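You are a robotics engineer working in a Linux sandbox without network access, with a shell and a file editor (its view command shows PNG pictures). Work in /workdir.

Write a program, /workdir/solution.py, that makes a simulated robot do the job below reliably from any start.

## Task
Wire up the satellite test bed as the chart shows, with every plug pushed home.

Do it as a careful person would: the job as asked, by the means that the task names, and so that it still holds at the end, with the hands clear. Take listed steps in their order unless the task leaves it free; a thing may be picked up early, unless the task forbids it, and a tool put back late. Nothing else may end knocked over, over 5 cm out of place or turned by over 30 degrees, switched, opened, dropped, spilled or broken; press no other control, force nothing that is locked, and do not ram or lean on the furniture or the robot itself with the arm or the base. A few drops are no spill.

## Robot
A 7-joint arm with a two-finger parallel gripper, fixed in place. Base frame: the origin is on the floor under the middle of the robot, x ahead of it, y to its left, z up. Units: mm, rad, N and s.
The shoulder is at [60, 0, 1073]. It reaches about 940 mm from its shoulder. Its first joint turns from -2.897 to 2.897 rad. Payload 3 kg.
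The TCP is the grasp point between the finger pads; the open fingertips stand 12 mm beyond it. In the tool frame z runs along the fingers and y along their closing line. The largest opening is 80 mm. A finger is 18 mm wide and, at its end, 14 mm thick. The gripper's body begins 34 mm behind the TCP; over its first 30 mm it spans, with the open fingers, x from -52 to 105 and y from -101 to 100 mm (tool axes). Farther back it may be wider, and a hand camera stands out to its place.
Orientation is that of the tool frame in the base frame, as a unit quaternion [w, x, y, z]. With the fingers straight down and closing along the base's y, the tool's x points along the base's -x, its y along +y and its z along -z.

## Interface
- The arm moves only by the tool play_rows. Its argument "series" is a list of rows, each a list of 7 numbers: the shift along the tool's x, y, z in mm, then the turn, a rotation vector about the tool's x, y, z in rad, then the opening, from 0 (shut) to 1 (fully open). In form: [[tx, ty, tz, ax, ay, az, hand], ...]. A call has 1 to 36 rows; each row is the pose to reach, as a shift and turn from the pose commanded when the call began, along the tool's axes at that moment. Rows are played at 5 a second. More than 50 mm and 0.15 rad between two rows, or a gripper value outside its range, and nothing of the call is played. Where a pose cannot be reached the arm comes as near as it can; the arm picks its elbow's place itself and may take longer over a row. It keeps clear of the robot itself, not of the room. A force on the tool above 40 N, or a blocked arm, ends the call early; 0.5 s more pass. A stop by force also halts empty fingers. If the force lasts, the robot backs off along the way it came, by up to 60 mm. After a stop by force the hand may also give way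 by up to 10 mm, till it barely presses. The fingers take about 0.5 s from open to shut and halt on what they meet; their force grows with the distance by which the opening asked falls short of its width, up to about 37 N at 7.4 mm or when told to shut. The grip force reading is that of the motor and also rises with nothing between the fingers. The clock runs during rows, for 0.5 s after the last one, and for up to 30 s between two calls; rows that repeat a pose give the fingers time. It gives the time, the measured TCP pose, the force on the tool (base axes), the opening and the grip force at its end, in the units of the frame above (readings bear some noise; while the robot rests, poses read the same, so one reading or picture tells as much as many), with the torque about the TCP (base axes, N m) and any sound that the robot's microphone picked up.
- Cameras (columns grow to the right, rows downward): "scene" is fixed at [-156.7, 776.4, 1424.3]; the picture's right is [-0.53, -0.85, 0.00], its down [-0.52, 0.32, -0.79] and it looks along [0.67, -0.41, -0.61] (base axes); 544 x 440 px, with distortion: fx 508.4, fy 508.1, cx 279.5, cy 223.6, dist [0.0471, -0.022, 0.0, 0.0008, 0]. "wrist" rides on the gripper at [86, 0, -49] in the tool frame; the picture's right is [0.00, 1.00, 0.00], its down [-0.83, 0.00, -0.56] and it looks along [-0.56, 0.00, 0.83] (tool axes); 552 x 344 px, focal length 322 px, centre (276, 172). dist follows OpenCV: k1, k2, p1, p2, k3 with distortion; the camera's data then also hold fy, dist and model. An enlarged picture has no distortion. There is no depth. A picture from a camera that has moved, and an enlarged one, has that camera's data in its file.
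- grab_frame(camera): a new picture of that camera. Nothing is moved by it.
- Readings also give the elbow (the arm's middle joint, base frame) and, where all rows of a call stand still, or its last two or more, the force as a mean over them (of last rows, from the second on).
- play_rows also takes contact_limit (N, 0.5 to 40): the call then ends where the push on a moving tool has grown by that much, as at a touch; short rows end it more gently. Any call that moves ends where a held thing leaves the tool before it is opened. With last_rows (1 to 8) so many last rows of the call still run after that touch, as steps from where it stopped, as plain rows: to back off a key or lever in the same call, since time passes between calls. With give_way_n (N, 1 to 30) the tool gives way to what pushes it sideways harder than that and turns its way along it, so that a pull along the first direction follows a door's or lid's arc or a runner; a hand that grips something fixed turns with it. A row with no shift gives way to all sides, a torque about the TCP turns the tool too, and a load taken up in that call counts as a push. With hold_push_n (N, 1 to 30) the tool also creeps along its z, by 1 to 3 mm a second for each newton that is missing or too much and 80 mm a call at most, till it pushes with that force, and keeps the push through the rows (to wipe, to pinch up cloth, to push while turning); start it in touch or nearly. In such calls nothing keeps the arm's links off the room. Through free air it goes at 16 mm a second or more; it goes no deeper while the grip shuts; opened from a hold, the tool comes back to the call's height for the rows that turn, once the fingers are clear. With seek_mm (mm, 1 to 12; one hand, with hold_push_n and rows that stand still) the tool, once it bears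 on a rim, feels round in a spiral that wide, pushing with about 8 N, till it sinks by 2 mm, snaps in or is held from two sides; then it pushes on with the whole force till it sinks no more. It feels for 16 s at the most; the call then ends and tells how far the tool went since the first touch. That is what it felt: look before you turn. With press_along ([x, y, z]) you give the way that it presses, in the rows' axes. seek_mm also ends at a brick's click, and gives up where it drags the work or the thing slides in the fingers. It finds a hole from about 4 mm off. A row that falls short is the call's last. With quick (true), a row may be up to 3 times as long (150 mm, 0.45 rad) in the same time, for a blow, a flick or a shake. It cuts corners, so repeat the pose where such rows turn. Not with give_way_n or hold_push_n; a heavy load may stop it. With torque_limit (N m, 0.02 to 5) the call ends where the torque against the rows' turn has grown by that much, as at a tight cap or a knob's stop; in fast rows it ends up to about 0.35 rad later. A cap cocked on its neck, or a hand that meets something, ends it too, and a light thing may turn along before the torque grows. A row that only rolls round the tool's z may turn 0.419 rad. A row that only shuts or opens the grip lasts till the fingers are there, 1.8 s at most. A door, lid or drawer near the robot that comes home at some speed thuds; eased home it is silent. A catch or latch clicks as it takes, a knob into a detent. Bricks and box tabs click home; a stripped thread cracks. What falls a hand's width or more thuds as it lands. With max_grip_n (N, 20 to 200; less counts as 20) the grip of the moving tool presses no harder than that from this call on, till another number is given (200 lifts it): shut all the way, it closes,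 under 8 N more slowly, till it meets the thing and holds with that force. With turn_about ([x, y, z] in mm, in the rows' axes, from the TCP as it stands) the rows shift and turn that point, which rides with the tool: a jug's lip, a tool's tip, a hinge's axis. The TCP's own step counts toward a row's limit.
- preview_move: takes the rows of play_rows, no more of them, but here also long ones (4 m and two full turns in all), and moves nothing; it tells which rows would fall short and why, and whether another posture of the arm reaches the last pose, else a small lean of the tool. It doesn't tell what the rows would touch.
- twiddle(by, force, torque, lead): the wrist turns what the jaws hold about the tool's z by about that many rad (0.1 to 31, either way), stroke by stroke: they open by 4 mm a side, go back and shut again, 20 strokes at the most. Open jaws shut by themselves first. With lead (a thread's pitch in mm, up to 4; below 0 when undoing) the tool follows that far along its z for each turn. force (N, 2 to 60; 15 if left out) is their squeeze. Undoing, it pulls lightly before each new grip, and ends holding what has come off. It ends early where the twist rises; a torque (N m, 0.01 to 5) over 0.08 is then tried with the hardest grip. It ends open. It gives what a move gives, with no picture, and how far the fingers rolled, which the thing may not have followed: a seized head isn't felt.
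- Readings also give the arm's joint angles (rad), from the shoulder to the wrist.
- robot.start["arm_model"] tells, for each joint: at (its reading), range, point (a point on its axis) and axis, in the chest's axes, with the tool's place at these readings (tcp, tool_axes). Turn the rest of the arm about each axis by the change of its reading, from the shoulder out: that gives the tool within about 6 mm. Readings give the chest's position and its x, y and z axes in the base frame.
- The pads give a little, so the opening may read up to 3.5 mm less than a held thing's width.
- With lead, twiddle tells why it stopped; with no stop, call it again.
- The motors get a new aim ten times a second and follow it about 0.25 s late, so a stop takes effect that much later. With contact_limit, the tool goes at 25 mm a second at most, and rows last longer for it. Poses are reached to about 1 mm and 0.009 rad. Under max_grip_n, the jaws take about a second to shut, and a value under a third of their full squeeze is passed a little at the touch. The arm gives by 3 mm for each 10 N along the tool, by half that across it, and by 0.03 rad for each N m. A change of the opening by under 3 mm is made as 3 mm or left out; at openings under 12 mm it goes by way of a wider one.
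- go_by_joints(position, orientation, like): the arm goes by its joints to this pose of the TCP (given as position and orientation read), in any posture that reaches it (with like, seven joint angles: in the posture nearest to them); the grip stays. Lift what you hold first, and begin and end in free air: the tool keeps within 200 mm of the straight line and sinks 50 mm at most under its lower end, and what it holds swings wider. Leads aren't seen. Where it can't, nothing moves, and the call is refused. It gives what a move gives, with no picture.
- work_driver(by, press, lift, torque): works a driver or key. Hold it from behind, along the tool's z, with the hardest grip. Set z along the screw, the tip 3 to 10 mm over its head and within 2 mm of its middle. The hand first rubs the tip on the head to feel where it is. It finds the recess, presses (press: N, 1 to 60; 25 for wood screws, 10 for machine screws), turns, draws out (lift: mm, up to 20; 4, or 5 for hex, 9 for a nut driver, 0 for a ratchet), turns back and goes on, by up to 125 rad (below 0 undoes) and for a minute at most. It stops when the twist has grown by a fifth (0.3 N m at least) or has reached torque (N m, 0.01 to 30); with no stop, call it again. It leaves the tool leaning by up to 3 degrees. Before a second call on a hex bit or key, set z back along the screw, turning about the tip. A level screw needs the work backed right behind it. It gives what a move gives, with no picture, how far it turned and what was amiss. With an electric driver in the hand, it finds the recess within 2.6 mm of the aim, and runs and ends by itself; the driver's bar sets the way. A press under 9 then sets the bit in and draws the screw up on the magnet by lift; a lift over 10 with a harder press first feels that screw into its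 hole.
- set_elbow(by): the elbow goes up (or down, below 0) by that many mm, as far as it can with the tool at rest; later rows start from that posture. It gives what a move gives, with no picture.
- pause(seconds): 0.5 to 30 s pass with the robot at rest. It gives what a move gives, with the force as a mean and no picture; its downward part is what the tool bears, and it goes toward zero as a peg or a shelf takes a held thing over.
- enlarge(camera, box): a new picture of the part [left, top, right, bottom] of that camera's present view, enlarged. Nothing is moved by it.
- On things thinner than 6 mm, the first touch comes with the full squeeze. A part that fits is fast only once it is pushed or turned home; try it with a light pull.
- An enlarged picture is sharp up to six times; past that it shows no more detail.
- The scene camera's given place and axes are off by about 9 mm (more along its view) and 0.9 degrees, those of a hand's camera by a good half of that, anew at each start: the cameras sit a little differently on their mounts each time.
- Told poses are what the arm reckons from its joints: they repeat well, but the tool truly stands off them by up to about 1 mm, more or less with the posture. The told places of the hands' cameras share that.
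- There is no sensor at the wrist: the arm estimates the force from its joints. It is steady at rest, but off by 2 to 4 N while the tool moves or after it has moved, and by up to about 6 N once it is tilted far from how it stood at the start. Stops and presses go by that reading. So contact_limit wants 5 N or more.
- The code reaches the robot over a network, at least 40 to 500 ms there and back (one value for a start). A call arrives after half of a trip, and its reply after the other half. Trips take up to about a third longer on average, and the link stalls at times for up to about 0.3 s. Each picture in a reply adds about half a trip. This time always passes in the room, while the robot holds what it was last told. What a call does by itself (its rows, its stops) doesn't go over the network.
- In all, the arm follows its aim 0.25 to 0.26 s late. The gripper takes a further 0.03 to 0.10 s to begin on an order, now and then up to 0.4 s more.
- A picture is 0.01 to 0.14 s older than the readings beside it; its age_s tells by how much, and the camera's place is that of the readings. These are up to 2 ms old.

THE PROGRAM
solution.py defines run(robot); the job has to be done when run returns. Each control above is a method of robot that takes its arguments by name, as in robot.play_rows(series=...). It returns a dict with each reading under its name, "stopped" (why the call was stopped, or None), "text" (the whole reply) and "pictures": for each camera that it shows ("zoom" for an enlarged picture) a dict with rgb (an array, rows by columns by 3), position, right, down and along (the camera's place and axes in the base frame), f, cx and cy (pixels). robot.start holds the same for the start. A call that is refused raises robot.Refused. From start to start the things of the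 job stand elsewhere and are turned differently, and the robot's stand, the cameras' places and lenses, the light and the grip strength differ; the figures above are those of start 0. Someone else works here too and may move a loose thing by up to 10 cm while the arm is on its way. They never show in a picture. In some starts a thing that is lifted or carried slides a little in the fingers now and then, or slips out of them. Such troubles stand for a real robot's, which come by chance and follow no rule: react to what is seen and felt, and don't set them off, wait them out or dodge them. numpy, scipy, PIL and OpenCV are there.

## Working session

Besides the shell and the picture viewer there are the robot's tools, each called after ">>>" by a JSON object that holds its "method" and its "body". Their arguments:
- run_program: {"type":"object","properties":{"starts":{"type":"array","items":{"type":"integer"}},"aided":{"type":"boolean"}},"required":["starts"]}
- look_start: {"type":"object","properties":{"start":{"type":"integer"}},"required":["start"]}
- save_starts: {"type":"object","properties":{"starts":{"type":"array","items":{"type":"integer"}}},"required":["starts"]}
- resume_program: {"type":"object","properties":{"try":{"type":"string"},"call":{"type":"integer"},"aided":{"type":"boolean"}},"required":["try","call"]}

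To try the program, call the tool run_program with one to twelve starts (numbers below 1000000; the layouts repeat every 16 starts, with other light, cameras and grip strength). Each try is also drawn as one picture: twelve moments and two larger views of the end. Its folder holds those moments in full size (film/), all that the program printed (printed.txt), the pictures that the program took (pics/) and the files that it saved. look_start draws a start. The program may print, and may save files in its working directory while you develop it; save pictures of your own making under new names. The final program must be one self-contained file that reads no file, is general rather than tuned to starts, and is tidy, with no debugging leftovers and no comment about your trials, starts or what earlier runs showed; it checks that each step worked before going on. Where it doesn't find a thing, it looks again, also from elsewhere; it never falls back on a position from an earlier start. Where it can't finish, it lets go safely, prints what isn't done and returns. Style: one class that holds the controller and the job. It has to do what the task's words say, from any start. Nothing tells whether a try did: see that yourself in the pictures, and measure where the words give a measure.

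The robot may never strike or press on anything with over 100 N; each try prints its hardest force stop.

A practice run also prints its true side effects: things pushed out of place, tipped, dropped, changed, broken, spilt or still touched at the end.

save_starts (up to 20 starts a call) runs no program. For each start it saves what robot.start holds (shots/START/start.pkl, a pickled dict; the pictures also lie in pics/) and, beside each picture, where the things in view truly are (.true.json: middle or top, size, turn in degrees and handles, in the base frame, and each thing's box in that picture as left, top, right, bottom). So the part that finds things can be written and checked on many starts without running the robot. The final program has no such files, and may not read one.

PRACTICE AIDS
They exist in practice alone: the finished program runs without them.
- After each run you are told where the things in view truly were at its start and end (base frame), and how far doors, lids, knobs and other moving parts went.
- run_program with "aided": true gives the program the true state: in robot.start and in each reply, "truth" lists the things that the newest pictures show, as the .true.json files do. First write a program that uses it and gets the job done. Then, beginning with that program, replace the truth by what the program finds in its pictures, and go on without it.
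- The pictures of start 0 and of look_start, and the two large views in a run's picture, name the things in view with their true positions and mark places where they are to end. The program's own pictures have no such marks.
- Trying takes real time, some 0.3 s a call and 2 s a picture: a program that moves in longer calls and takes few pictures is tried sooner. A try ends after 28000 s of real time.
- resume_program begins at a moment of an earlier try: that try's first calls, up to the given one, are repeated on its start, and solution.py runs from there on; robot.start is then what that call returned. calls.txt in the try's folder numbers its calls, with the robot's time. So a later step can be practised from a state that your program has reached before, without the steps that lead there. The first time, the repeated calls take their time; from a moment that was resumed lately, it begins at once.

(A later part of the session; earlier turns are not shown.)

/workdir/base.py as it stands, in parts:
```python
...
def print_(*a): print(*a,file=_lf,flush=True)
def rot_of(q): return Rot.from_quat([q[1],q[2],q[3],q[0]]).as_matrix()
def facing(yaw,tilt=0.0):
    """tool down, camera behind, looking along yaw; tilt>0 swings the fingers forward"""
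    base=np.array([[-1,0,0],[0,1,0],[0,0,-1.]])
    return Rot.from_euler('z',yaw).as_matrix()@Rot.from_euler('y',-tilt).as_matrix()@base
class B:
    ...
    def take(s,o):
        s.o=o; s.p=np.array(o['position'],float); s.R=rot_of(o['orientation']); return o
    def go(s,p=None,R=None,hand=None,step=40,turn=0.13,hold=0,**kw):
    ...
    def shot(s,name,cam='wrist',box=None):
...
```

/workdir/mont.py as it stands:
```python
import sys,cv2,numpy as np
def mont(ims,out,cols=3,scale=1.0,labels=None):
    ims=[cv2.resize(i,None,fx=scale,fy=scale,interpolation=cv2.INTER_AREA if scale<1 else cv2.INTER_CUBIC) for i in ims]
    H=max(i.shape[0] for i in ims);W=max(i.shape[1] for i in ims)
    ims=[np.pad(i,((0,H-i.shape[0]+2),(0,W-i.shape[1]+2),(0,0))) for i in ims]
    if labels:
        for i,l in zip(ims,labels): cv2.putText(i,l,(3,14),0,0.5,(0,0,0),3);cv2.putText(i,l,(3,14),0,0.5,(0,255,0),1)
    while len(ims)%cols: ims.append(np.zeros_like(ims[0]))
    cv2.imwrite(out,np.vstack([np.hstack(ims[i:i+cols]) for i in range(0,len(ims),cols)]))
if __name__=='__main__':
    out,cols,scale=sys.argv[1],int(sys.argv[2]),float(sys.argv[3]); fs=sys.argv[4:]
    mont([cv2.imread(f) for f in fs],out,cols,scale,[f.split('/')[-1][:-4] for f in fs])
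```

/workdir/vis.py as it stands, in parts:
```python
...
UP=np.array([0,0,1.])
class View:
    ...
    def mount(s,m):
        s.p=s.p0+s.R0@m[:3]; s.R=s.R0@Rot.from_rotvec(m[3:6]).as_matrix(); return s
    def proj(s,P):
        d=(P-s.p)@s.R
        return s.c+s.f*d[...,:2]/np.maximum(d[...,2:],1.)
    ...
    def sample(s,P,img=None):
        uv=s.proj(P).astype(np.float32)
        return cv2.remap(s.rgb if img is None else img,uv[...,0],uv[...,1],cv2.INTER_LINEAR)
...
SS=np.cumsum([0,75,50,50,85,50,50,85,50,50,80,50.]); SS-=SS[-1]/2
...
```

View /workdir/v/a.png

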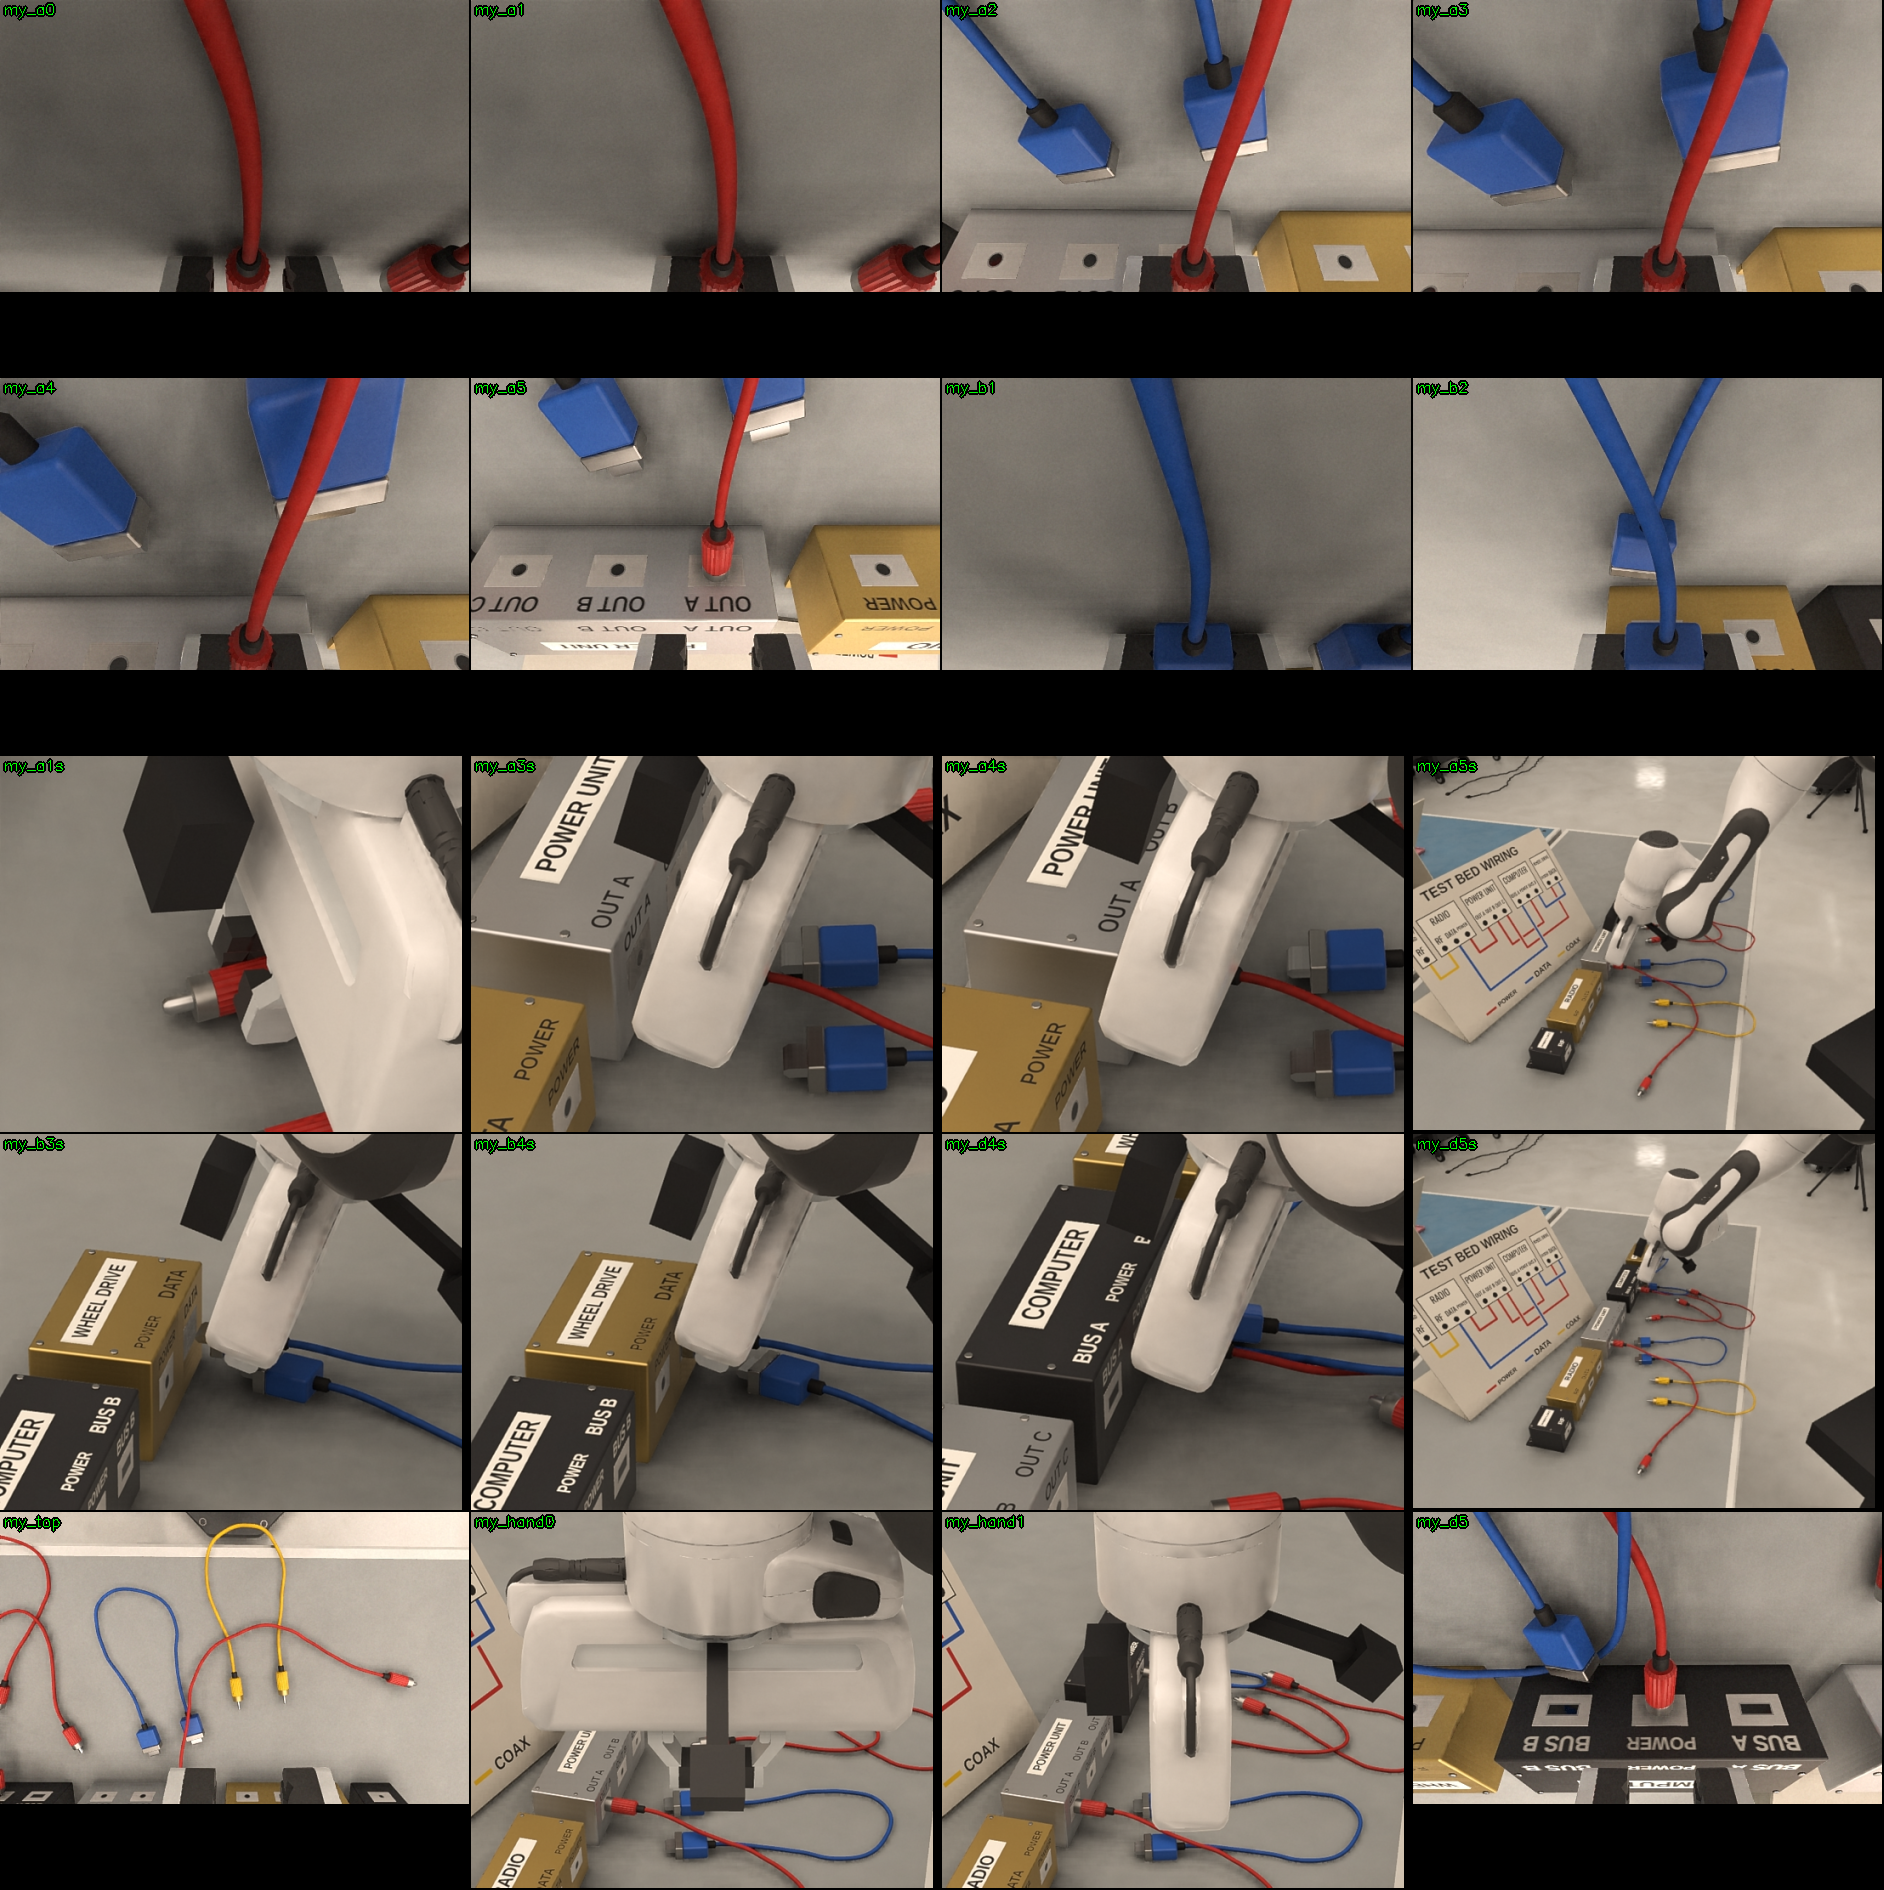

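```bash
cd /workdir; cat base.py vis.py > solution.py; cat >> solution.py <<'EOF'
def run(robot):
    b=B(robot)
    c=np.array([610.49,401.6,771.4]); yaw=np.radians(45.02); tz=c[2]-30
    n=np.array([np.cos(yaw),np.sin(yaw),0]); rt=np.array([n[1],-n[0],0]); Z=UP
    B_=np.array([rt,n,Z])
    def fine(p,R):
        for i in range(5):
            if np.linalg.norm(b.p-p)<0.35: break
            b.go(b.p+(p-b.p)*0.7,hold=1)
    for s_,tilt in [(-200,0),(-200,0.3),(-30,0),(-30,0.3)]:
        P=c+rt*s_-n*70; P[2]=tz+60
        b.go(P+Z*30,facing(yaw,tilt),hand=0.1); b.go(P-Z*38); b.go(P-Z*54,step=1.5,contact_limit=7); print_('## touch',tilt,b.p[2]-tz,b.o['ft_force'],b.o['stopped']); b.go(P+Z*30)
    def job(name,x,y,yw,kind,j,tilt=0.25):
        print_('## =====',name)
        L={'r':10,'y':14,'b':9}[kind]; W=24 if kind=='b' else 14
        yw=np.radians(yw+90); a=np.array([np.cos(yw),np.sin(yw),0])
        g=np.array([x,y,tz+7])-a*L/2
        R=facing(yw,tilt); h=12*np.cos(tilt)+9*np.sin(tilt)+1.0-7
        t=g+Z*h-a*h*np.tan(tilt)
        b.go(t+Z*70,R,hand=(W+10)/80); b.go(t+Z*20,R); b.go(t,R,step=10); fine(t,R)
        box=[226,264,354,344]
        b.shot(name+'_0',box=box)
        rel=b.R.T@(g-b.p); rel[1]=0
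        b.go(hand=0); b.shot(name+'_1',box=box)
        b.go(b.p+Z*45,step=20)
        R=facing(yaw,tilt); S=c+rt*SS[j]; home=S-n*19-R@rel
        b.go(home-n*(L+24)+Z*20,R,step=25)
        tests=[('p',o) for o in [(0,0),(1,0),(-1,0),(0,1),(0,-1),(2,0),(-2,0),(0,2),(0,-2)]]+[('s',o) for o in [(0,0),(2,0),(0,2),(-2.5,-2.5)]]+[('p',(0,0))]
        for k,(mode,off) in enumerate(tests):
            pre=home-n*(L+3)+rt*off[0]+Z*off[1]
            b.go(pre,R,step=10); fine(pre,R); p0=B_@(b.p-home)
            f0=np.array(b.o['ft_force']); t0=b.o['time']
            if mode=='p': o=b.go(b.p+n*(L+3+7),step=2,contact_limit=28)
            else: o=b.take(robot.play_rows(series=[[0.]*7]*8,hold_push_n=26,seek_mm=5,press_along=[float(x) for x in R.T@n]))
            F=B_@(np.array(o['ft_force'])-f0)
            print_('##',mode,off,p0,B_@(b.p-home),F.round(),'%.0fs'%(o['time']-t0),str(o['stopped'])[:150 if mode=='s' or k==0 else 10],o.get('heard'),[(k,v) for k,v in o.items() if k not in robot.start and k!='heard' and 'joints allow' not in k])
            b.shot(f'{name}_t{k}',box=box)
            if k==len(tests)-1: break
            o=b.go(b.p-n*((b.p-home)@n+L+14),step=2)
        b.go(b.p-n*3.5); b.go(hand=(W+8)/80); b.go(b.p+Z*45-n*10,step=20); b.shot(name+'5')
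    job('b',486,405,-28,'b',7)
    job('y',409,411,-37,'y',1)
    job('a',299,538,-13,'r',3)
EOF
```

```text
(no output)
```

>>> {"method": "run_program", "body": {"starts": [0], "aided": true}}

```text
start 0: the program ran to its end; ended at 635 s after 396 calls; force stops 2, the hardest at 89 N; side effects: none; picture: runs/007_start0/film.png
truly, at the start (base frame, mm): yellow coax lead middle [314.0, 332.0, 743.0]; yellow coax plug middle [362.0, 446.0, 747.0], turned -37.0 degrees; yellow coax plug middle [409.0, 411.0, 747.0], turned -37.0 degrees; red power lead middle [244.0, 430.0, 743.0]; red power plug middle [241.0, 551.0, 747.0], turned -13.0 degrees; red power plug middle [299.0, 538.0, 747.0], turned -13.0 degrees; red power lead middle [596.0, 190.0, 744.0]; red power plug middle [609.0, 305.0, 747.0], turned -19.0 degrees; red power plug middle [666.0, 285.0, 747.0], turned -19.0 degrees; red power lead middle [534.0, 129.0, 743.0]; red power plug middle [630.0, 203.0, 747.0], turned -67.0 degrees; red power plug middle [653.0, 148.0, 747.0], turned -67.0 degrees; blue data lead middle [457.0, 288.0, 743.0]; blue data plug middle [486.0, 405.0, 747.0], turned -28.0 degrees; blue data plug middle [539.0, 377.0, 747.0], turned -28.0 degrees; blue data lead middle [737.0, 34.0, 743.0]
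truly, at the end (base frame, mm): yellow coax lead middle [358.0, 436.0, 743.0]; yellow coax plug middle [347.0, 542.0, 747.0], turned -18.0 degrees; yellow coax plug middle [396.0, 562.0, 751.0], turned -15.0 degrees; red power lead middle [342.0, 427.0, 750.0]; red power plug middle [245.0, 552.0, 747.0], turned 20.0 degrees; red power plug middle [485.0, 506.0, 770.0], turned -45.0 degrees; red power lead middle [596.0, 190.0, 744.0]; red power plug middle [610.0, 305.0, 747.0], turned -19.0 degrees; red power plug middle [666.0, 285.0, 747.0], turned -19.0 degrees; red power lead middle [534.0, 129.0, 743.0]; blue data lead middle [562.0, 259.0, 748.0]; blue data plug middle [541.0, 368.0, 747.0], turned 5.0 degrees; wiring chart middle [697.0, 647.0, 873.0], turned -62.0 degrees
```

```bash
cd /workdir/runs/007_start0; grep '^##' dbg.txt | sed 's/  */ /g; s/^## //' | cut -c1-330
```

```text
touch 0 11.399999999999977 [-0.7, -0.2, 1.1] stopped in row 12: the force on the tool changed by as much as was asked; the commanded pose now lies on the row's line, as far along as the tool got
touch 0.3 13.600000000000023 [-0.1, -1.3, 0.2] stopped in row 10: the force on the tool changed by as much as was asked; the commanded pose now lies on the row's line, as far along as the tool got
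touch 0 25.399999999999977 [0.2, -0.3, -0.2] stopped in row 3: the force on the tool changed by as much as was asked; the commanded pose now lies on the row's line, as far along as the tool got
touch 0.3 27.600000000000023 [-0.3, 0.1, 0.4] stopped in row 3: the force on the tool changed by as much as was asked; the commanded pose now lies on the row's line, as far along as the tool got
===== b
p (0, 0) [ 0.33 -12.42 -0.19] [-0.02 -1.04 0.01] [ 2. -4. 3.] 3s stopped in row 10: the force on the tool changed by as much as was asked; the commanded pose now lies on the row's line, as far along as the tool got snap [('stops so far', '2, the hardest at 89 N'), ('stopped in row 10', "the force on the tool changed by as much a
p (1, 0) [ 1.39 -11.93 -0.09] [ 0.19 -0.82 0.11] [-2. -4. 1.] 3s stopped in snap [('stops so far', '2, the hardest at 89 N'), ('stopped in row 10', "the force on the tool changed by as much as was asked; the commanded pose now lies on the row's line, as far along as the tool got")]
p (-1, 0) [ 0.05 -12.56 -0.79] [ 0.05 -0.96 0.01] [ 0. -6. 2.] 3s stopped in snap [('stops so far', '2, the hardest at 89 N'), ('stopped in row 10', "the force on the tool changed by as much as was asked; the commanded pose now lies on the row's line, as far along as the tool got")]
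p (0, 1) [ 0.4 -11.64 0.51] [ 0.47 -0.96 0.11] [ -4. -26. 5.] 3s None snap [('stops so far', '2, the hardest at 89 N')]
p (0, -1) [ 0.26 -12.35 -0.79] [ 0.19 -1.67 -0.89] [-0. -7. 5.] 3s stopped in snap [('stops so far', '2, the hardest at 89 N'), ('stopped in row 10', "the force on the tool changed by as much as was asked; the commanded pose now lies on the row's line, as far along as the tool got")]
p (2, 0) [ 2.03 -11.57 -1.09] [ 1.25 -9.66 -1.19] [-2. -1. 2.] 2s stopped in None [('stops so far', '2, the hardest at 89 N'), ('stopped in row 7', "the force on the tool changed by as much as was asked; the commanded pose now lies on the row's line, as far along as the tool got")]
p (-2, 0) [ -1.72 -12.49 0.21] [ -2.07 -10.01 -1.09] [ 0. -3. -0.] 2s stopped in None [('stops so far', '2, the hardest at 89 N'), ('stopped in row 7', "the force on the tool changed by as much as was asked; the commanded pose now lies on the row's line, as far along as the tool got")]
p (0, 2) [ 0.82 -12.07 2.41] [-0.09 -9.87 1.91] [-0. -1. -2.] 2s stopped in None [('stops so far', '2, the hardest at 89 N'), ('stopped in row 7', "the force on the tool changed by as much as was asked; the commanded pose now lies on the row's line, as far along as the tool got")]
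p (0, -2) [ 0.4 -11.64 -1.29] [ 0.19 -1.39 -1.29] [-1. -5. 2.] 3s stopped in snap [('stops so far', '2, the hardest at 89 N'), ('stopped in row 10', "the force on the tool changed by as much as was asked; the commanded pose now lies on the row's line, as far along as the tool got")]
s (0, 0) [ -0.17 -11.78 -0.19] [ 1.04 -5.35 -0.29] [-3. -5. -3.] 18s None None [('mean force', [-5.78, -6.2, -0.85]), ('the tool went since the first touch', [2.3, 1.4, 0.4]), ('stops so far', '2, the hardest at 89 N')]
s (2, 0) [ 2.59 -12.42 -0.29] [ 0.26 -0.61 0.11] [-2. -1. 0.] 5s stopped in row 8: it sank and bears again, or is held from two sides; the commanded pose is now the measured one snap [('mean force', [-7.14, -6.52, 0.46]), ('the tool went since the first touch', [5.1, 7.9, 0.3]), ('stops so far', '2, the hardest at 89 N'), ('stop
s (0, 2) [ -0.73 -11.36 1.81] [ 0.19 -0.82 1.11] [-1. -2. -0.] 4s stopped in row 8: it sank and bears again, or is held from two sides; the commanded pose is now the measured one snap [('mean force', [-8.09, -7.43, -0.06]), ('the tool went since the first touch', [4.7, 4.5, 0.7]), ('stops so far', '2, the hardest at 89 N'), ('st
s (-2.5, -2.5) [ -2.78 -11.71 -2.39] [ 0.12 -0.61 1.01] [ 0. -2. -0.] 6s stopped in row 8: it sank and bears again, or is held from two sides; the commanded pose is now the measured one snap [('mean force', [-7.4, -6.75, 0.29]), ('the tool went since the first touch', [7.9, 4.9, 3.6]), ('stops so far', '2, the hardest at 89 N'),
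p (0, 0) [ -0.31 -12.35 0.21] [ 0.05 -0.96 0.31] [-1. -6. 2.] 3s stopped in snap [('stops so far', '2, the hardest at 89 N'), ('stopped in row 10', "the force on the tool changed by as much as was asked; the commanded pose now lies on the row's line, as far along as the tool got")]
===== y
p (0, 0) [ 0.16 -16.9 -0.2 ] [-0.47 -0.85 0. ] [ 1. -25. 6.] 3s None snap [('stops so far', '2, the hardest at 89 N')]
p (1, 0) [ 1.5 -16.97 0.7 ] [-0.47 -0.56 0.1 ] [ -3. -24. 5.] 3s None snap [('stops so far', '2, the hardest at 89 N')]
p (-1, 0) [ -1.4 -16.76 -0.2 ] [-0.76 -0.56 0. ] [ 2. -23. 7.] 3s None snap [('stops so far', '2, the hardest at 89 N')]
p (0, 1) [ -0.27 -17.61 0.6 ] [-0.54 -0.63 0.3 ] [ 1. -23. 3.] 3s None snap [('stops so far', '2, the hardest at 89 N')]
p (0, -1) [ -0.69 -16.9 -0.5 ] [-0.54 -0.35 0. ] [ 1. -24. 6.] 3s None snap [('stops so far', '2, the hardest at 89 N')]
p (2, 0) [ 1.85 -17.18 0.1 ] [ 2.14 -13.08 -3.2 ] [-1. -0. -1.] 2s stopped in None [('stops so far', '2, the hardest at 89 N'), ('stopped in row 9', "the force on the tool changed by as much as was asked; the commanded pose now lies on the row's line, as far along as the tool got")]
p (-2, 0) [ -2.25 -17.18 -0.1 ] [ -1.4 -11.1 -4.3] [-0. 1. -0.] 3s stopped in None [('stops so far', '2, the hardest at 89 N'), ('stopped in row 10', "the force on the tool changed by as much as was asked; the commanded pose now lies on the row's line, as far along as the tool got")]
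p (0, 2) [ 0.09 -16.69 2.1 ] [ 0.44 -8.55 -3.1 ] [ 0. -0. 0.] 3s stopped in None [('stops so far', '2, the hardest at 89 N'), ('stopped in row 11', "the force on the tool changed by as much as was asked; the commanded pose now lies on the row's line, as far along as the tool got")]
p (0, -2) [ -0.2 -17.68 -2. ] [ 0.3 -6.72 -3. ] [ 0. -1. 1.] 3s stopped in None [('stops so far', '2, the hardest at 89 N'), ('stopped in row 12', "the force on the tool changed by as much as was asked; the commanded pose now lies on the row's line, as far along as the tool got")]
s (0, 0) [ 0.02 -16.76 0.2 ] [ 5.82 -6.01 -2. ] [ 3. -8. 3.] 18s None None [('mean force', [-5.71, -5.96, -0.16]), ('the tool went since the first touch', [3.7, -3.6, -2.0]), ('stops so far', '2, the hardest at 89 N')]
s (2, 0) [ 2.21 -17.25 0. ] [ 5.82 -6.01 4.3 ] [-4. -6. 1.] 18s None None [('mean force', [-5.34, -5.89, -0.36]), ('the tool went since the first touch', [2.3, -2.3, 4.6]), ('stops so far', '2, the hardest at 89 N')]
s (0, 2) [ 0.16 -16.62 1.3 ] [ 5.96 -5.87 -0.2 ] [ 0. -6. 2.] 18s None None [('mean force', [-5.46, -5.89, -0.37]), ('the tool went since the first touch', [3.8, -3.7, -2.0]), ('stops so far', '2, the hardest at 89 N')]
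s (-2.5, -2.5) [ -2.67 -17.04 -2.6 ] [ 3.34 -6.08 -4.9 ] [-0. -9. 3.] 18s None None [('mean force', [-5.71, -5.78, -0.16]), ('the tool went since the first touch', [3.9, -3.8, -2.6]), ('stops so far', '2, the hardest at 89 N')]
p (0, 0) [ -0.2 -17.11 0.2 ] [-0.26 -0.78 -4.9 ] [ 1. -24. -1.] 3s None None [('stops so far', '2, the hardest at 89 N')]
===== a
p (0, 0) [ -0.28 -13.21 0.1 ] [-0.63 -0.13 -0. ] [ 2. -21. 6.] 3s None snap [('stops so far', '2, the hardest at 89 N')]
p (1, 0) [ 1.35 -13.28 0.1 ] [-0.49 0.58 -0.3 ] [ -1. -20. 5.] 3s None snap [('stops so far', '2, the hardest at 89 N')]
p (-1, 0) [ -1.2 -13.28 0.6 ] [-0.42 1.36 -0.2 ] [ 1. -17. 2.] 3s None snap [('stops so far', '2, the hardest at 89 N')]
p (0, 1) [ 0.36 -13.14 1.1 ] [-0.28 2.06 0.6 ] [ -1. -17. 2.] 3s None snap [('stops so far', '2, the hardest at 89 N')]
p (0, -1) [ -0.21 -12.86 -1. ] [-0.49 2.42 -0.3 ] [ 1. -14. 3.] 3s None snap [('stops so far', '2, the hardest at 89 N')]
p (2, 0) [ 2.05 -13. -0.1 ] [-0.35 2.56 -0.5 ] [ -2. -12. 2.] 3s None snap [('stops so far', '2, the hardest at 89 N')]
p (-2, 0) [ -2.19 -13.14 0.1 ] [-0.42 2.35 -0.4 ] [ 3. -15. 3.] 3s None snap [('stops so far', '2, the hardest at 89 N')]
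p (0, 2) [ 0.07 -13.14 2. ] [-0.28 2.06 0.9 ] [ -0. -15. 4.] 3s None snap [('stops so far', '2, the hardest at 89 N')]
p (0, -2) [ 0.14 -12.78 -2. ] [-0.28 2.35 -0.2 ] [ -1. -17. 9.] 3s None snap [('stops so far', '2, the hardest at 89 N')]
s (0, 0) [ -0.07 -13. -0.3 ] [-0.7 2.63 -0. ] [-3. -1. 2.] 4s stopped in row 8: it sank and bears again, or is held from two sides; the commanded pose is now the measured one snap [('mean force', [-6.37, -6.94, 0.91]), ('the tool went since the first touch', [4.4, 4.4, 0.1]), ('stops so far', '2, the hardest at 89 N'), ('stopped
s (2, 0) [ 1.98 -12.93 -0.1 ] [-0.13 2.77 -0.2 ] [ 1. -2. 3.] 4s stopped in row 8: it sank and bears again, or is held from two sides; the commanded pose is now the measured one snap [('mean force', [-7.69, -6.41, 0.43]), ('the tool went since the first touch', [4.5, 4.6, 0.1]), ('stops so far', '2, the hardest at 89 N'), ('stop
s (0, 2) [ 0.21 -12.86 1.8 ] [-0.13 2.49 0.7 ] [-0. -3. -0.] 5s stopped in row 8: it sank and bears again, or is held from two sides; the commanded pose is now the measured one snap [('mean force', [-6.24, -7.26, -0.31]), ('the tool went since the first touch', [4.0, 3.9, 0.0]), ('stops so far', '2, the hardest at 89 N'), ('stop
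s (-2.5, -2.5) [ -2.19 -12.85 -2.1 ] [-0.63 2.56 0.4 ] [ 2. -2. 0.] 6s stopped in row 8: it sank and bears again, or is held from two sides; the commanded pose is now the measured one snap [('mean force', [-6.22, -7.32, 0.33]), ('the tool went since the first touch', [7.9, 5.2, 3.7]), ('stops so far', '2, the hardest at 89 N'), 
p (0, 0) [ -0.92 -13. -0.2 ] [-0.56 2.63 0.4 ] [ 1. -13. 4.] 3s None snap [('stops so far', '2, the hardest at 89 N')]
```

```bash
cd /workdir/runs/007_start0; grep -n 'above\|over 40\|40 N' dbg.txt | cut -c1-260 | head -3; grep -n -v "None t\|^shot\|^##\|as much as" dbg.txt | cut -c1-250 | head -3; grep -v ^shot dbg.txt | sed 's/ None//; s/ real.*//; s/  */ /g' | awk '/^## p \(1, 0\)/{c++} c==1' | head -18 | cut -c1-120;  python3 ../../mont.py ../../v/a.png 3 0.9 my_b_{0,1,t13}.png my_y_{0,1,t4,t5,t6,t8}.png my_a_{0,1,t8}.png
```

```text
12:go [539.79 373.29 763.4 ] err [ 0.71 -1.19  3.4 ] [-1.85 -0.77 -2.62] F [0.2, -0.5, 1.2] gap 8.4 0.0 stopped in row 2: the force on the tool passed its limit at 52 N (the readings are from after the stop); the commanded pose is now the measured on
17:go [539.79 373.29 763.4 ] err [-0.89 -0.09  5.6 ] [-2.27  5.48  0.34] F [0.7, -1.2, 0.2] gap 8.4 0.1 stopped in row 2: the force on the tool passed its limit at 89 N (the readings are from after the stop); the commanded pose is now the measured on
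## p (1, 0) [ 1.39 -11.93 -0.09] [ 0.19 -0.82 0.11] [-2. -4. 1.] 3s stopped in snap [('stops so far', '2, the hardest at
go [654.82 293.61 779.5 ] err [ 0.88 -0.71 0.1 ] [ 1.52 -8.22 -1.69] F [0.1, -0.7, -1.1] gap 23.2 37.0 t 67.6
go [661.76 302.24 779.39] err [ 0.04 0.36 -0.39] [1.76 0.94 4.69] F [-0.3, -1.1, 0.1] gap 23.2 36.8 t 68.8
go [661.77 302.35 779.27] err [-0.07 0.25 -0.37] [0. 0. 0.] F [0.1, -1.2, -0.2] gap 23.2 37.2 t 69.9
go [661.74 302.35 779.24] err [-0.04 0.05 0.56] [0. 0. 0.] F [0.3, -0.6, -1.5] gap 23.2 36.9 t 70.9
go [661.74 302.29 779.51] err [-0.04 0.11 0.19] [0. 0. 0.] F [0.2, -0.8, -1.7] gap 23.2 37.2 t 72.0
go [661.74 302.29 779.48] err [-0.04 0.11 0.22] [0. 0. 0.] F [0.0, -0.7, -1.5] gap 23.2 36.8 t 73.0
go [661.74 302.29 779.48] err [ 0.36 -1.19 -0.88] [0. 0. 0.] F [0.9, -0.5, -1.3] gap 23.2 37.1 t 74.1
go [675.53 314.54 778.6 ] err [-5.23 -5.24 0.8 ] [-7.12 8.06 -4.4 ] F [-3.2, -4.8, 0.7] gap 23.2 37.2 stopped in row 10:
## p (-1, 0) [ 0.05 -12.56 -0.79] [ 0.05 -0.96 0.01] [ 0. -6. 2.] 3s stopped in snap [('stops so far', '2, the hardest a
go [654.72 293.71 779.4 ] err [ 0.58 0.69 -0.2 ] [ 2.95 -11.67 -2.62] F [2.1, -1.0, 0.0] gap 23.2 36.6 t 80.4
go [662.46 301.53 780.39] err [-0.66 -0.13 -0.29] [1.94 5.05 7.71] F [-0.4, -0.8, -1.2] gap 23.2 37.0 t 81.4
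go [662.26 301.49 780.3 ] err [-0.36 -0.19 -0.2 ] [ 0.77 -1.83 -0.1 ] F [-0.8, -0.3, -1.3] gap 23.2 37.4 t 82.5
go [662.29 301.46 780.3 ] err [ 0.61 0.04 -0.3 ] [0. 0. 0.] F [0.5, -0.4, -1.0] gap 23.2 37.4 t 83.5
go [662.59 301.52 780.27] err [ 0.41 -0.02 -0.27] [0. 0. 0.] F [0.5, -0.3, -0.9] gap 23.2 36.9 t 84.6
go [662.62 301.52 780.27] err [-0.42 0.48 0.83] [0. 0. 0.] F [0.2, -1.2, -1.7] gap 23.2 37.3 t 85.6
go [662.38 301.67 780.6 ] err [ 0.62 -0.17 -0.7 ] [0. 0. 0.] F [1.0, -1.2, -0.6] gap 23.2 37.2 t 86.7
go [676.43 314.94 779.9 ] err [-5.83 -5.94 -0.4 ] [-6.17 10.87 -4.82] F [-20.1, -16.8, 4.8] gap 23.2 36.6 t 89.3
```

View /workdir/v/a.png

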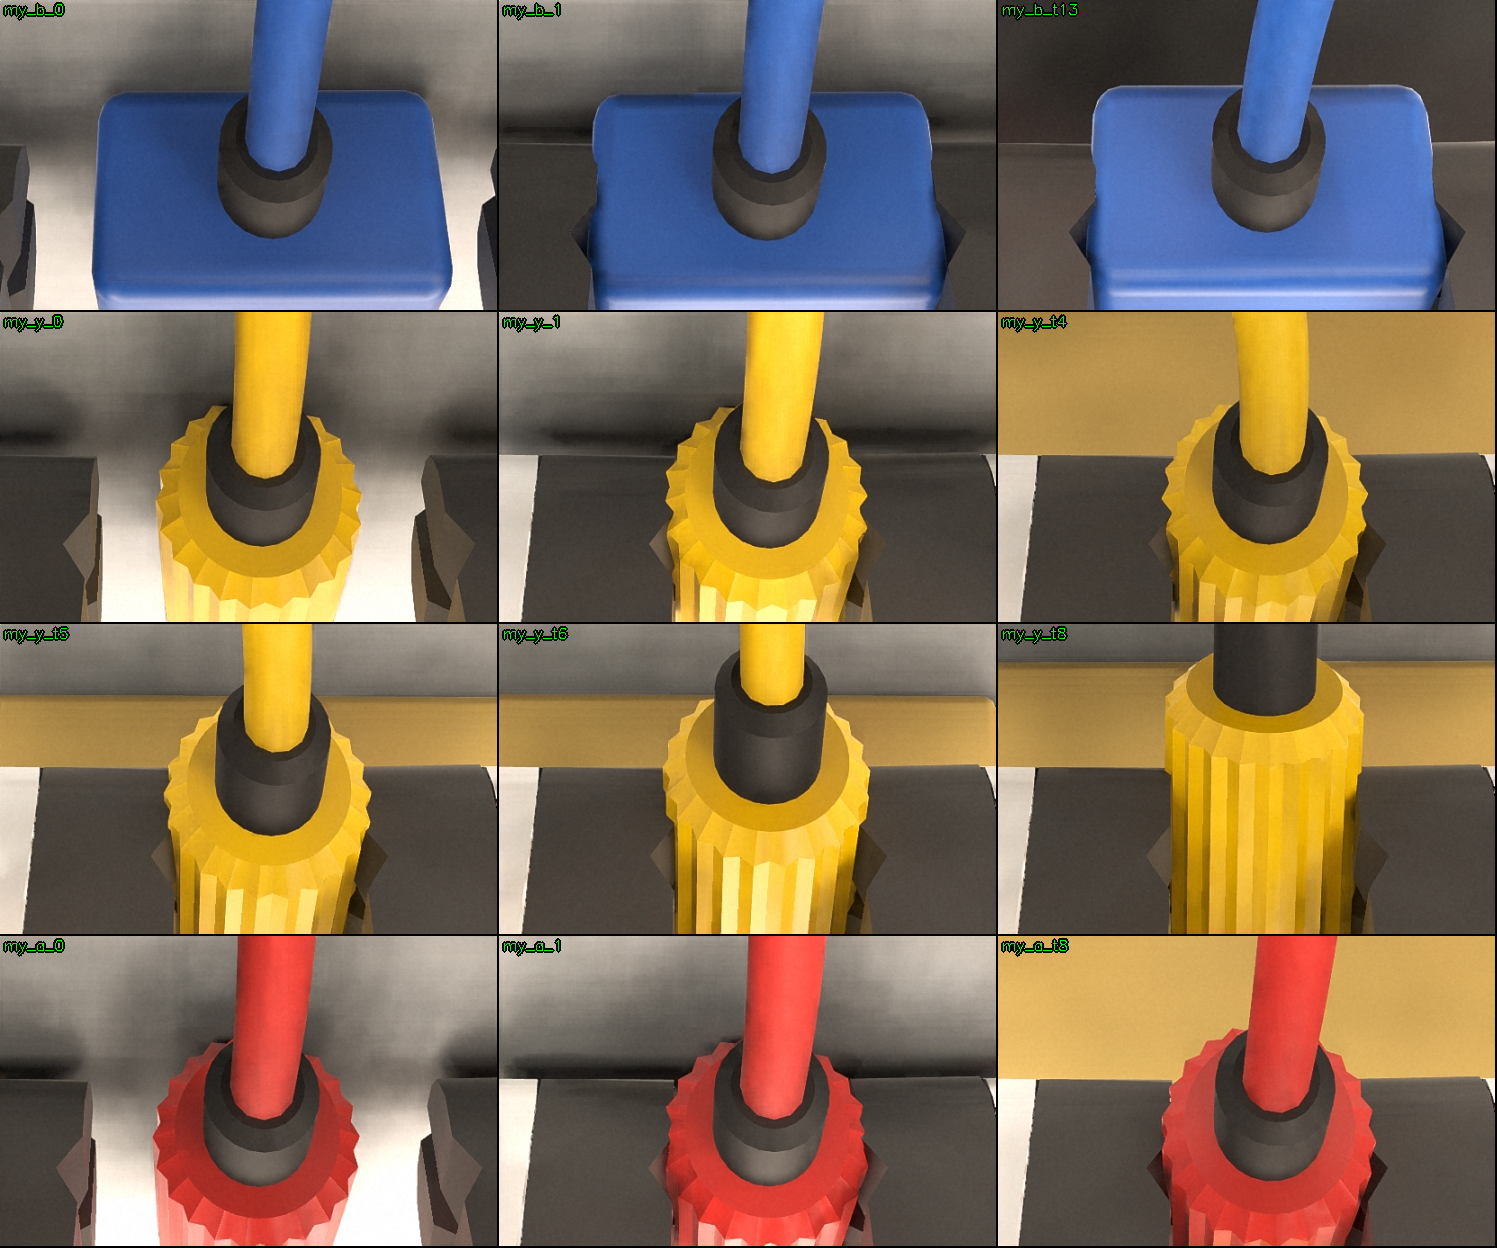

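```bash
cd /workdir; cat > ex5.py <<'EOF'
from base import *
from mont import mont
exec(open('vis.py').read())
ims=[]
def draw(v,p,R,axis):
    s,t=np.meshgrid(np.arange(-120,120,1/3.5),np.arange(-130,35,1/3.5))
    P=p+R[:,axis]*s[...,None]+R[:,2]*t[...,None]
    im=v.sample(P)[:,:,::-1].copy()
    for q in range(-120,120,10):
        for w in range(-130,35,10): cv2.circle(im,(int((q+120)*3.5),int((w+130)*3.5)),2 if q%50==0 and w%50==0 else 1,(0,0,255),-1)
    ims.append(im)
for st,axis in [(2,1),(4,0),(5,0),(12,1)]:
    d=pickle.load(open(f'shots/{st}/start.pkl','rb'))
    draw(View(d['pictures']['scene']),np.array(d['position']),rot_of(d['orientation']),axis)
mont(ims,'v/a.png',2)
EOF
python3 ex5.py
```

```text
(no output)
```

View /workdir/v/a.png

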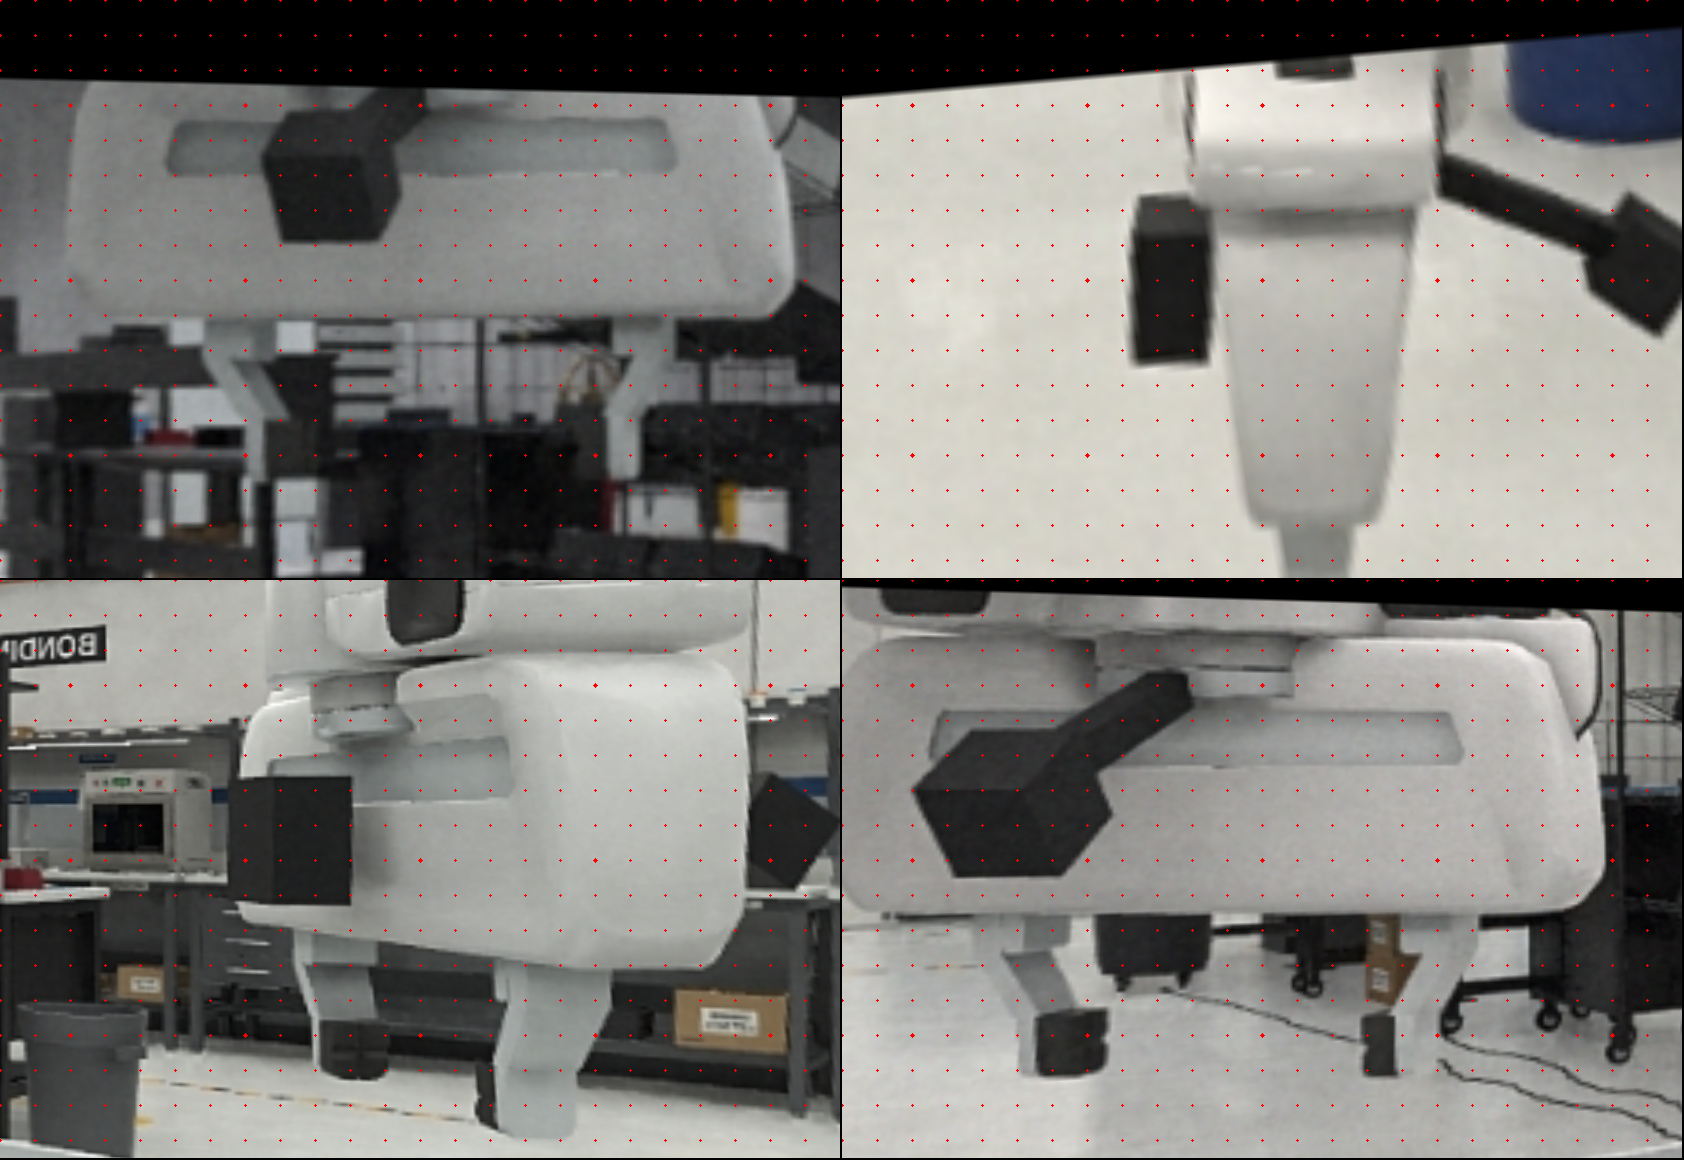

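```bash
cd /workdir; cat > ex6.py <<'EOF'
from base import *
from mont import mont
import json
exec(open('vis.py').read())
np.set_printoptions(precision=2)
ims=[]
for st in [1,3,4,6,7,8,10,12,13,15]:
    L=pickle.load(open(f'runs/005_start{st}/log.pkl','rb')); m,c,yaw=L[0]['cal']; D={e['name']:View(e['pic']).mount(m) for e in L}
    T=json.load(open(f'shots/{st}/pics/000_scene.true.json'))['things']
    g=np.median(D['top1'].rgb[120:280].reshape(-1,3),0); gain=g.mean()/g
    out=f'{st} {g}'
    def st_(px):
        h=cv2.cvtColor((np.array(px)*gain).astype(np.float32)[None],cv2.COLOR_RGB2HSV)[0]; h[:,0]=(h[:,0]+60)%360-60
        a,b=np.percentile(h,[3,97],axis=0); return f' h{a[0]:.0f}..{b[0]:.0f} s{a[1]:.2f}..{b[1]:.2f} v{a[2]:.0f}..{b[2]:.0f}'
    for col in ['red','blue','yellow']:
        px=[]
        for t in T:
            if t['name'].startswith(col) and 'plug' in t['name']:
                yw=np.radians(t['yaw']+90); P=np.array(t['centre'])-6*np.array([np.cos(yw),np.sin(yw),0])
                for v in D.values():
                    u=v.proj(P).round().astype(int)
                    if 5<u[0]<545 and 5<u[1]<280: px+=list(v.rgb[u[1]-2:u[1]+3,u[0]-2:u[0]+3].reshape(-1,3))
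        out+=' '+col[0].upper()+st_(px)
    rt=np.array([np.sin(yaw),-np.cos(yaw),0]); v=D['s2']; u=v.proj(c+rt*(SS[1]+25)).round().astype(int)
    print(out,'G',st_(v.rgb[u[1]-5:u[1]+6,u[0]-5:u[0]+6].reshape(-1,3)))
    ims.append(D['chart'].rgb[::-1,::-1,::-1])
mont(ims[:9],'v/a.png',3,0.8)
EOF
python3 ex6.py
```

```text
1 [186. 178. 170.] R h0..4 s0.36..0.83 v121..238 B h219..222 s0.58..0.71 v187..232 Y h45..58 s0.69..0.93 v206..244 G  h38..42 s0.50..0.56 v106..116
3 [148. 154. 153.] R h1..2 s0.66..0.79 v134..201 B h26..237 s0.15..0.84 v74..190 Y h44..45 s0.72..0.86 v185..235 G  h40..42 s0.51..0.54 v90..94
4 [146. 147. 140.] R h1..59 s0.01..0.77 v129..192 B h220..223 s0.56..0.72 v135..180 Y h44..45 s0.72..0.87 v180..232 G  h35..39 s0.54..0.59 v91..97
6 [142. 145. 147.] R h1..2 s0.64..0.75 v159..201 B h219..223 s0.56..0.72 v156..183 Y h36..45 s0.02..0.87 v173..236 G  h39..42 s0.51..0.54 v94..99
7 [148. 147. 140.] R h-6..3 s0.58..0.77 v117..192 B h220..224 s0.56..0.70 v138..184 Y h44..46 s0.73..0.87 v187..225 G  h38..43 s0.51..0.56 v85..91
8 [136. 138. 132.] R h1..3 s0.58..0.83 v127..188 B h219..222 s0.57..0.74 v149..174 Y h44..45 s0.72..0.92 v162..231 G  h39..41 s0.56..0.59 v83..87
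10 [154. 153. 145.] R h1..3 s0.62..0.77 v137..198 B h220..222 s0.59..0.73 v160..189 Y h45..46 s0.75..0.88 v199..237 G  h39..41 s0.52..0.54 v97..100
12 [161. 169. 173.] R h1..38 s0.04..0.74 v59..233 B h219..222 s0.56..0.72 v188..227 Y h19..48 s0.01..0.84 v53..266 G  h40..42 s0.52..0.54 v98..101
13 [134. 132. 126.] R h1..3 s0.61..0.77 v131..173 B h220..223 s0.56..0.74 v93..163 Y h44..45 s0.74..0.89 v167..208 G  h39..43 s0.51..0.55 v85..92
15 [131. 133. 133.] R h1..3 s0.61..0.79 v123..186 B h220..224 s0.49..0.71 v80..184 Y h43..45 s0.70..0.86 v182..233 G  h39..43 s0.48..0.55 v87..93
```

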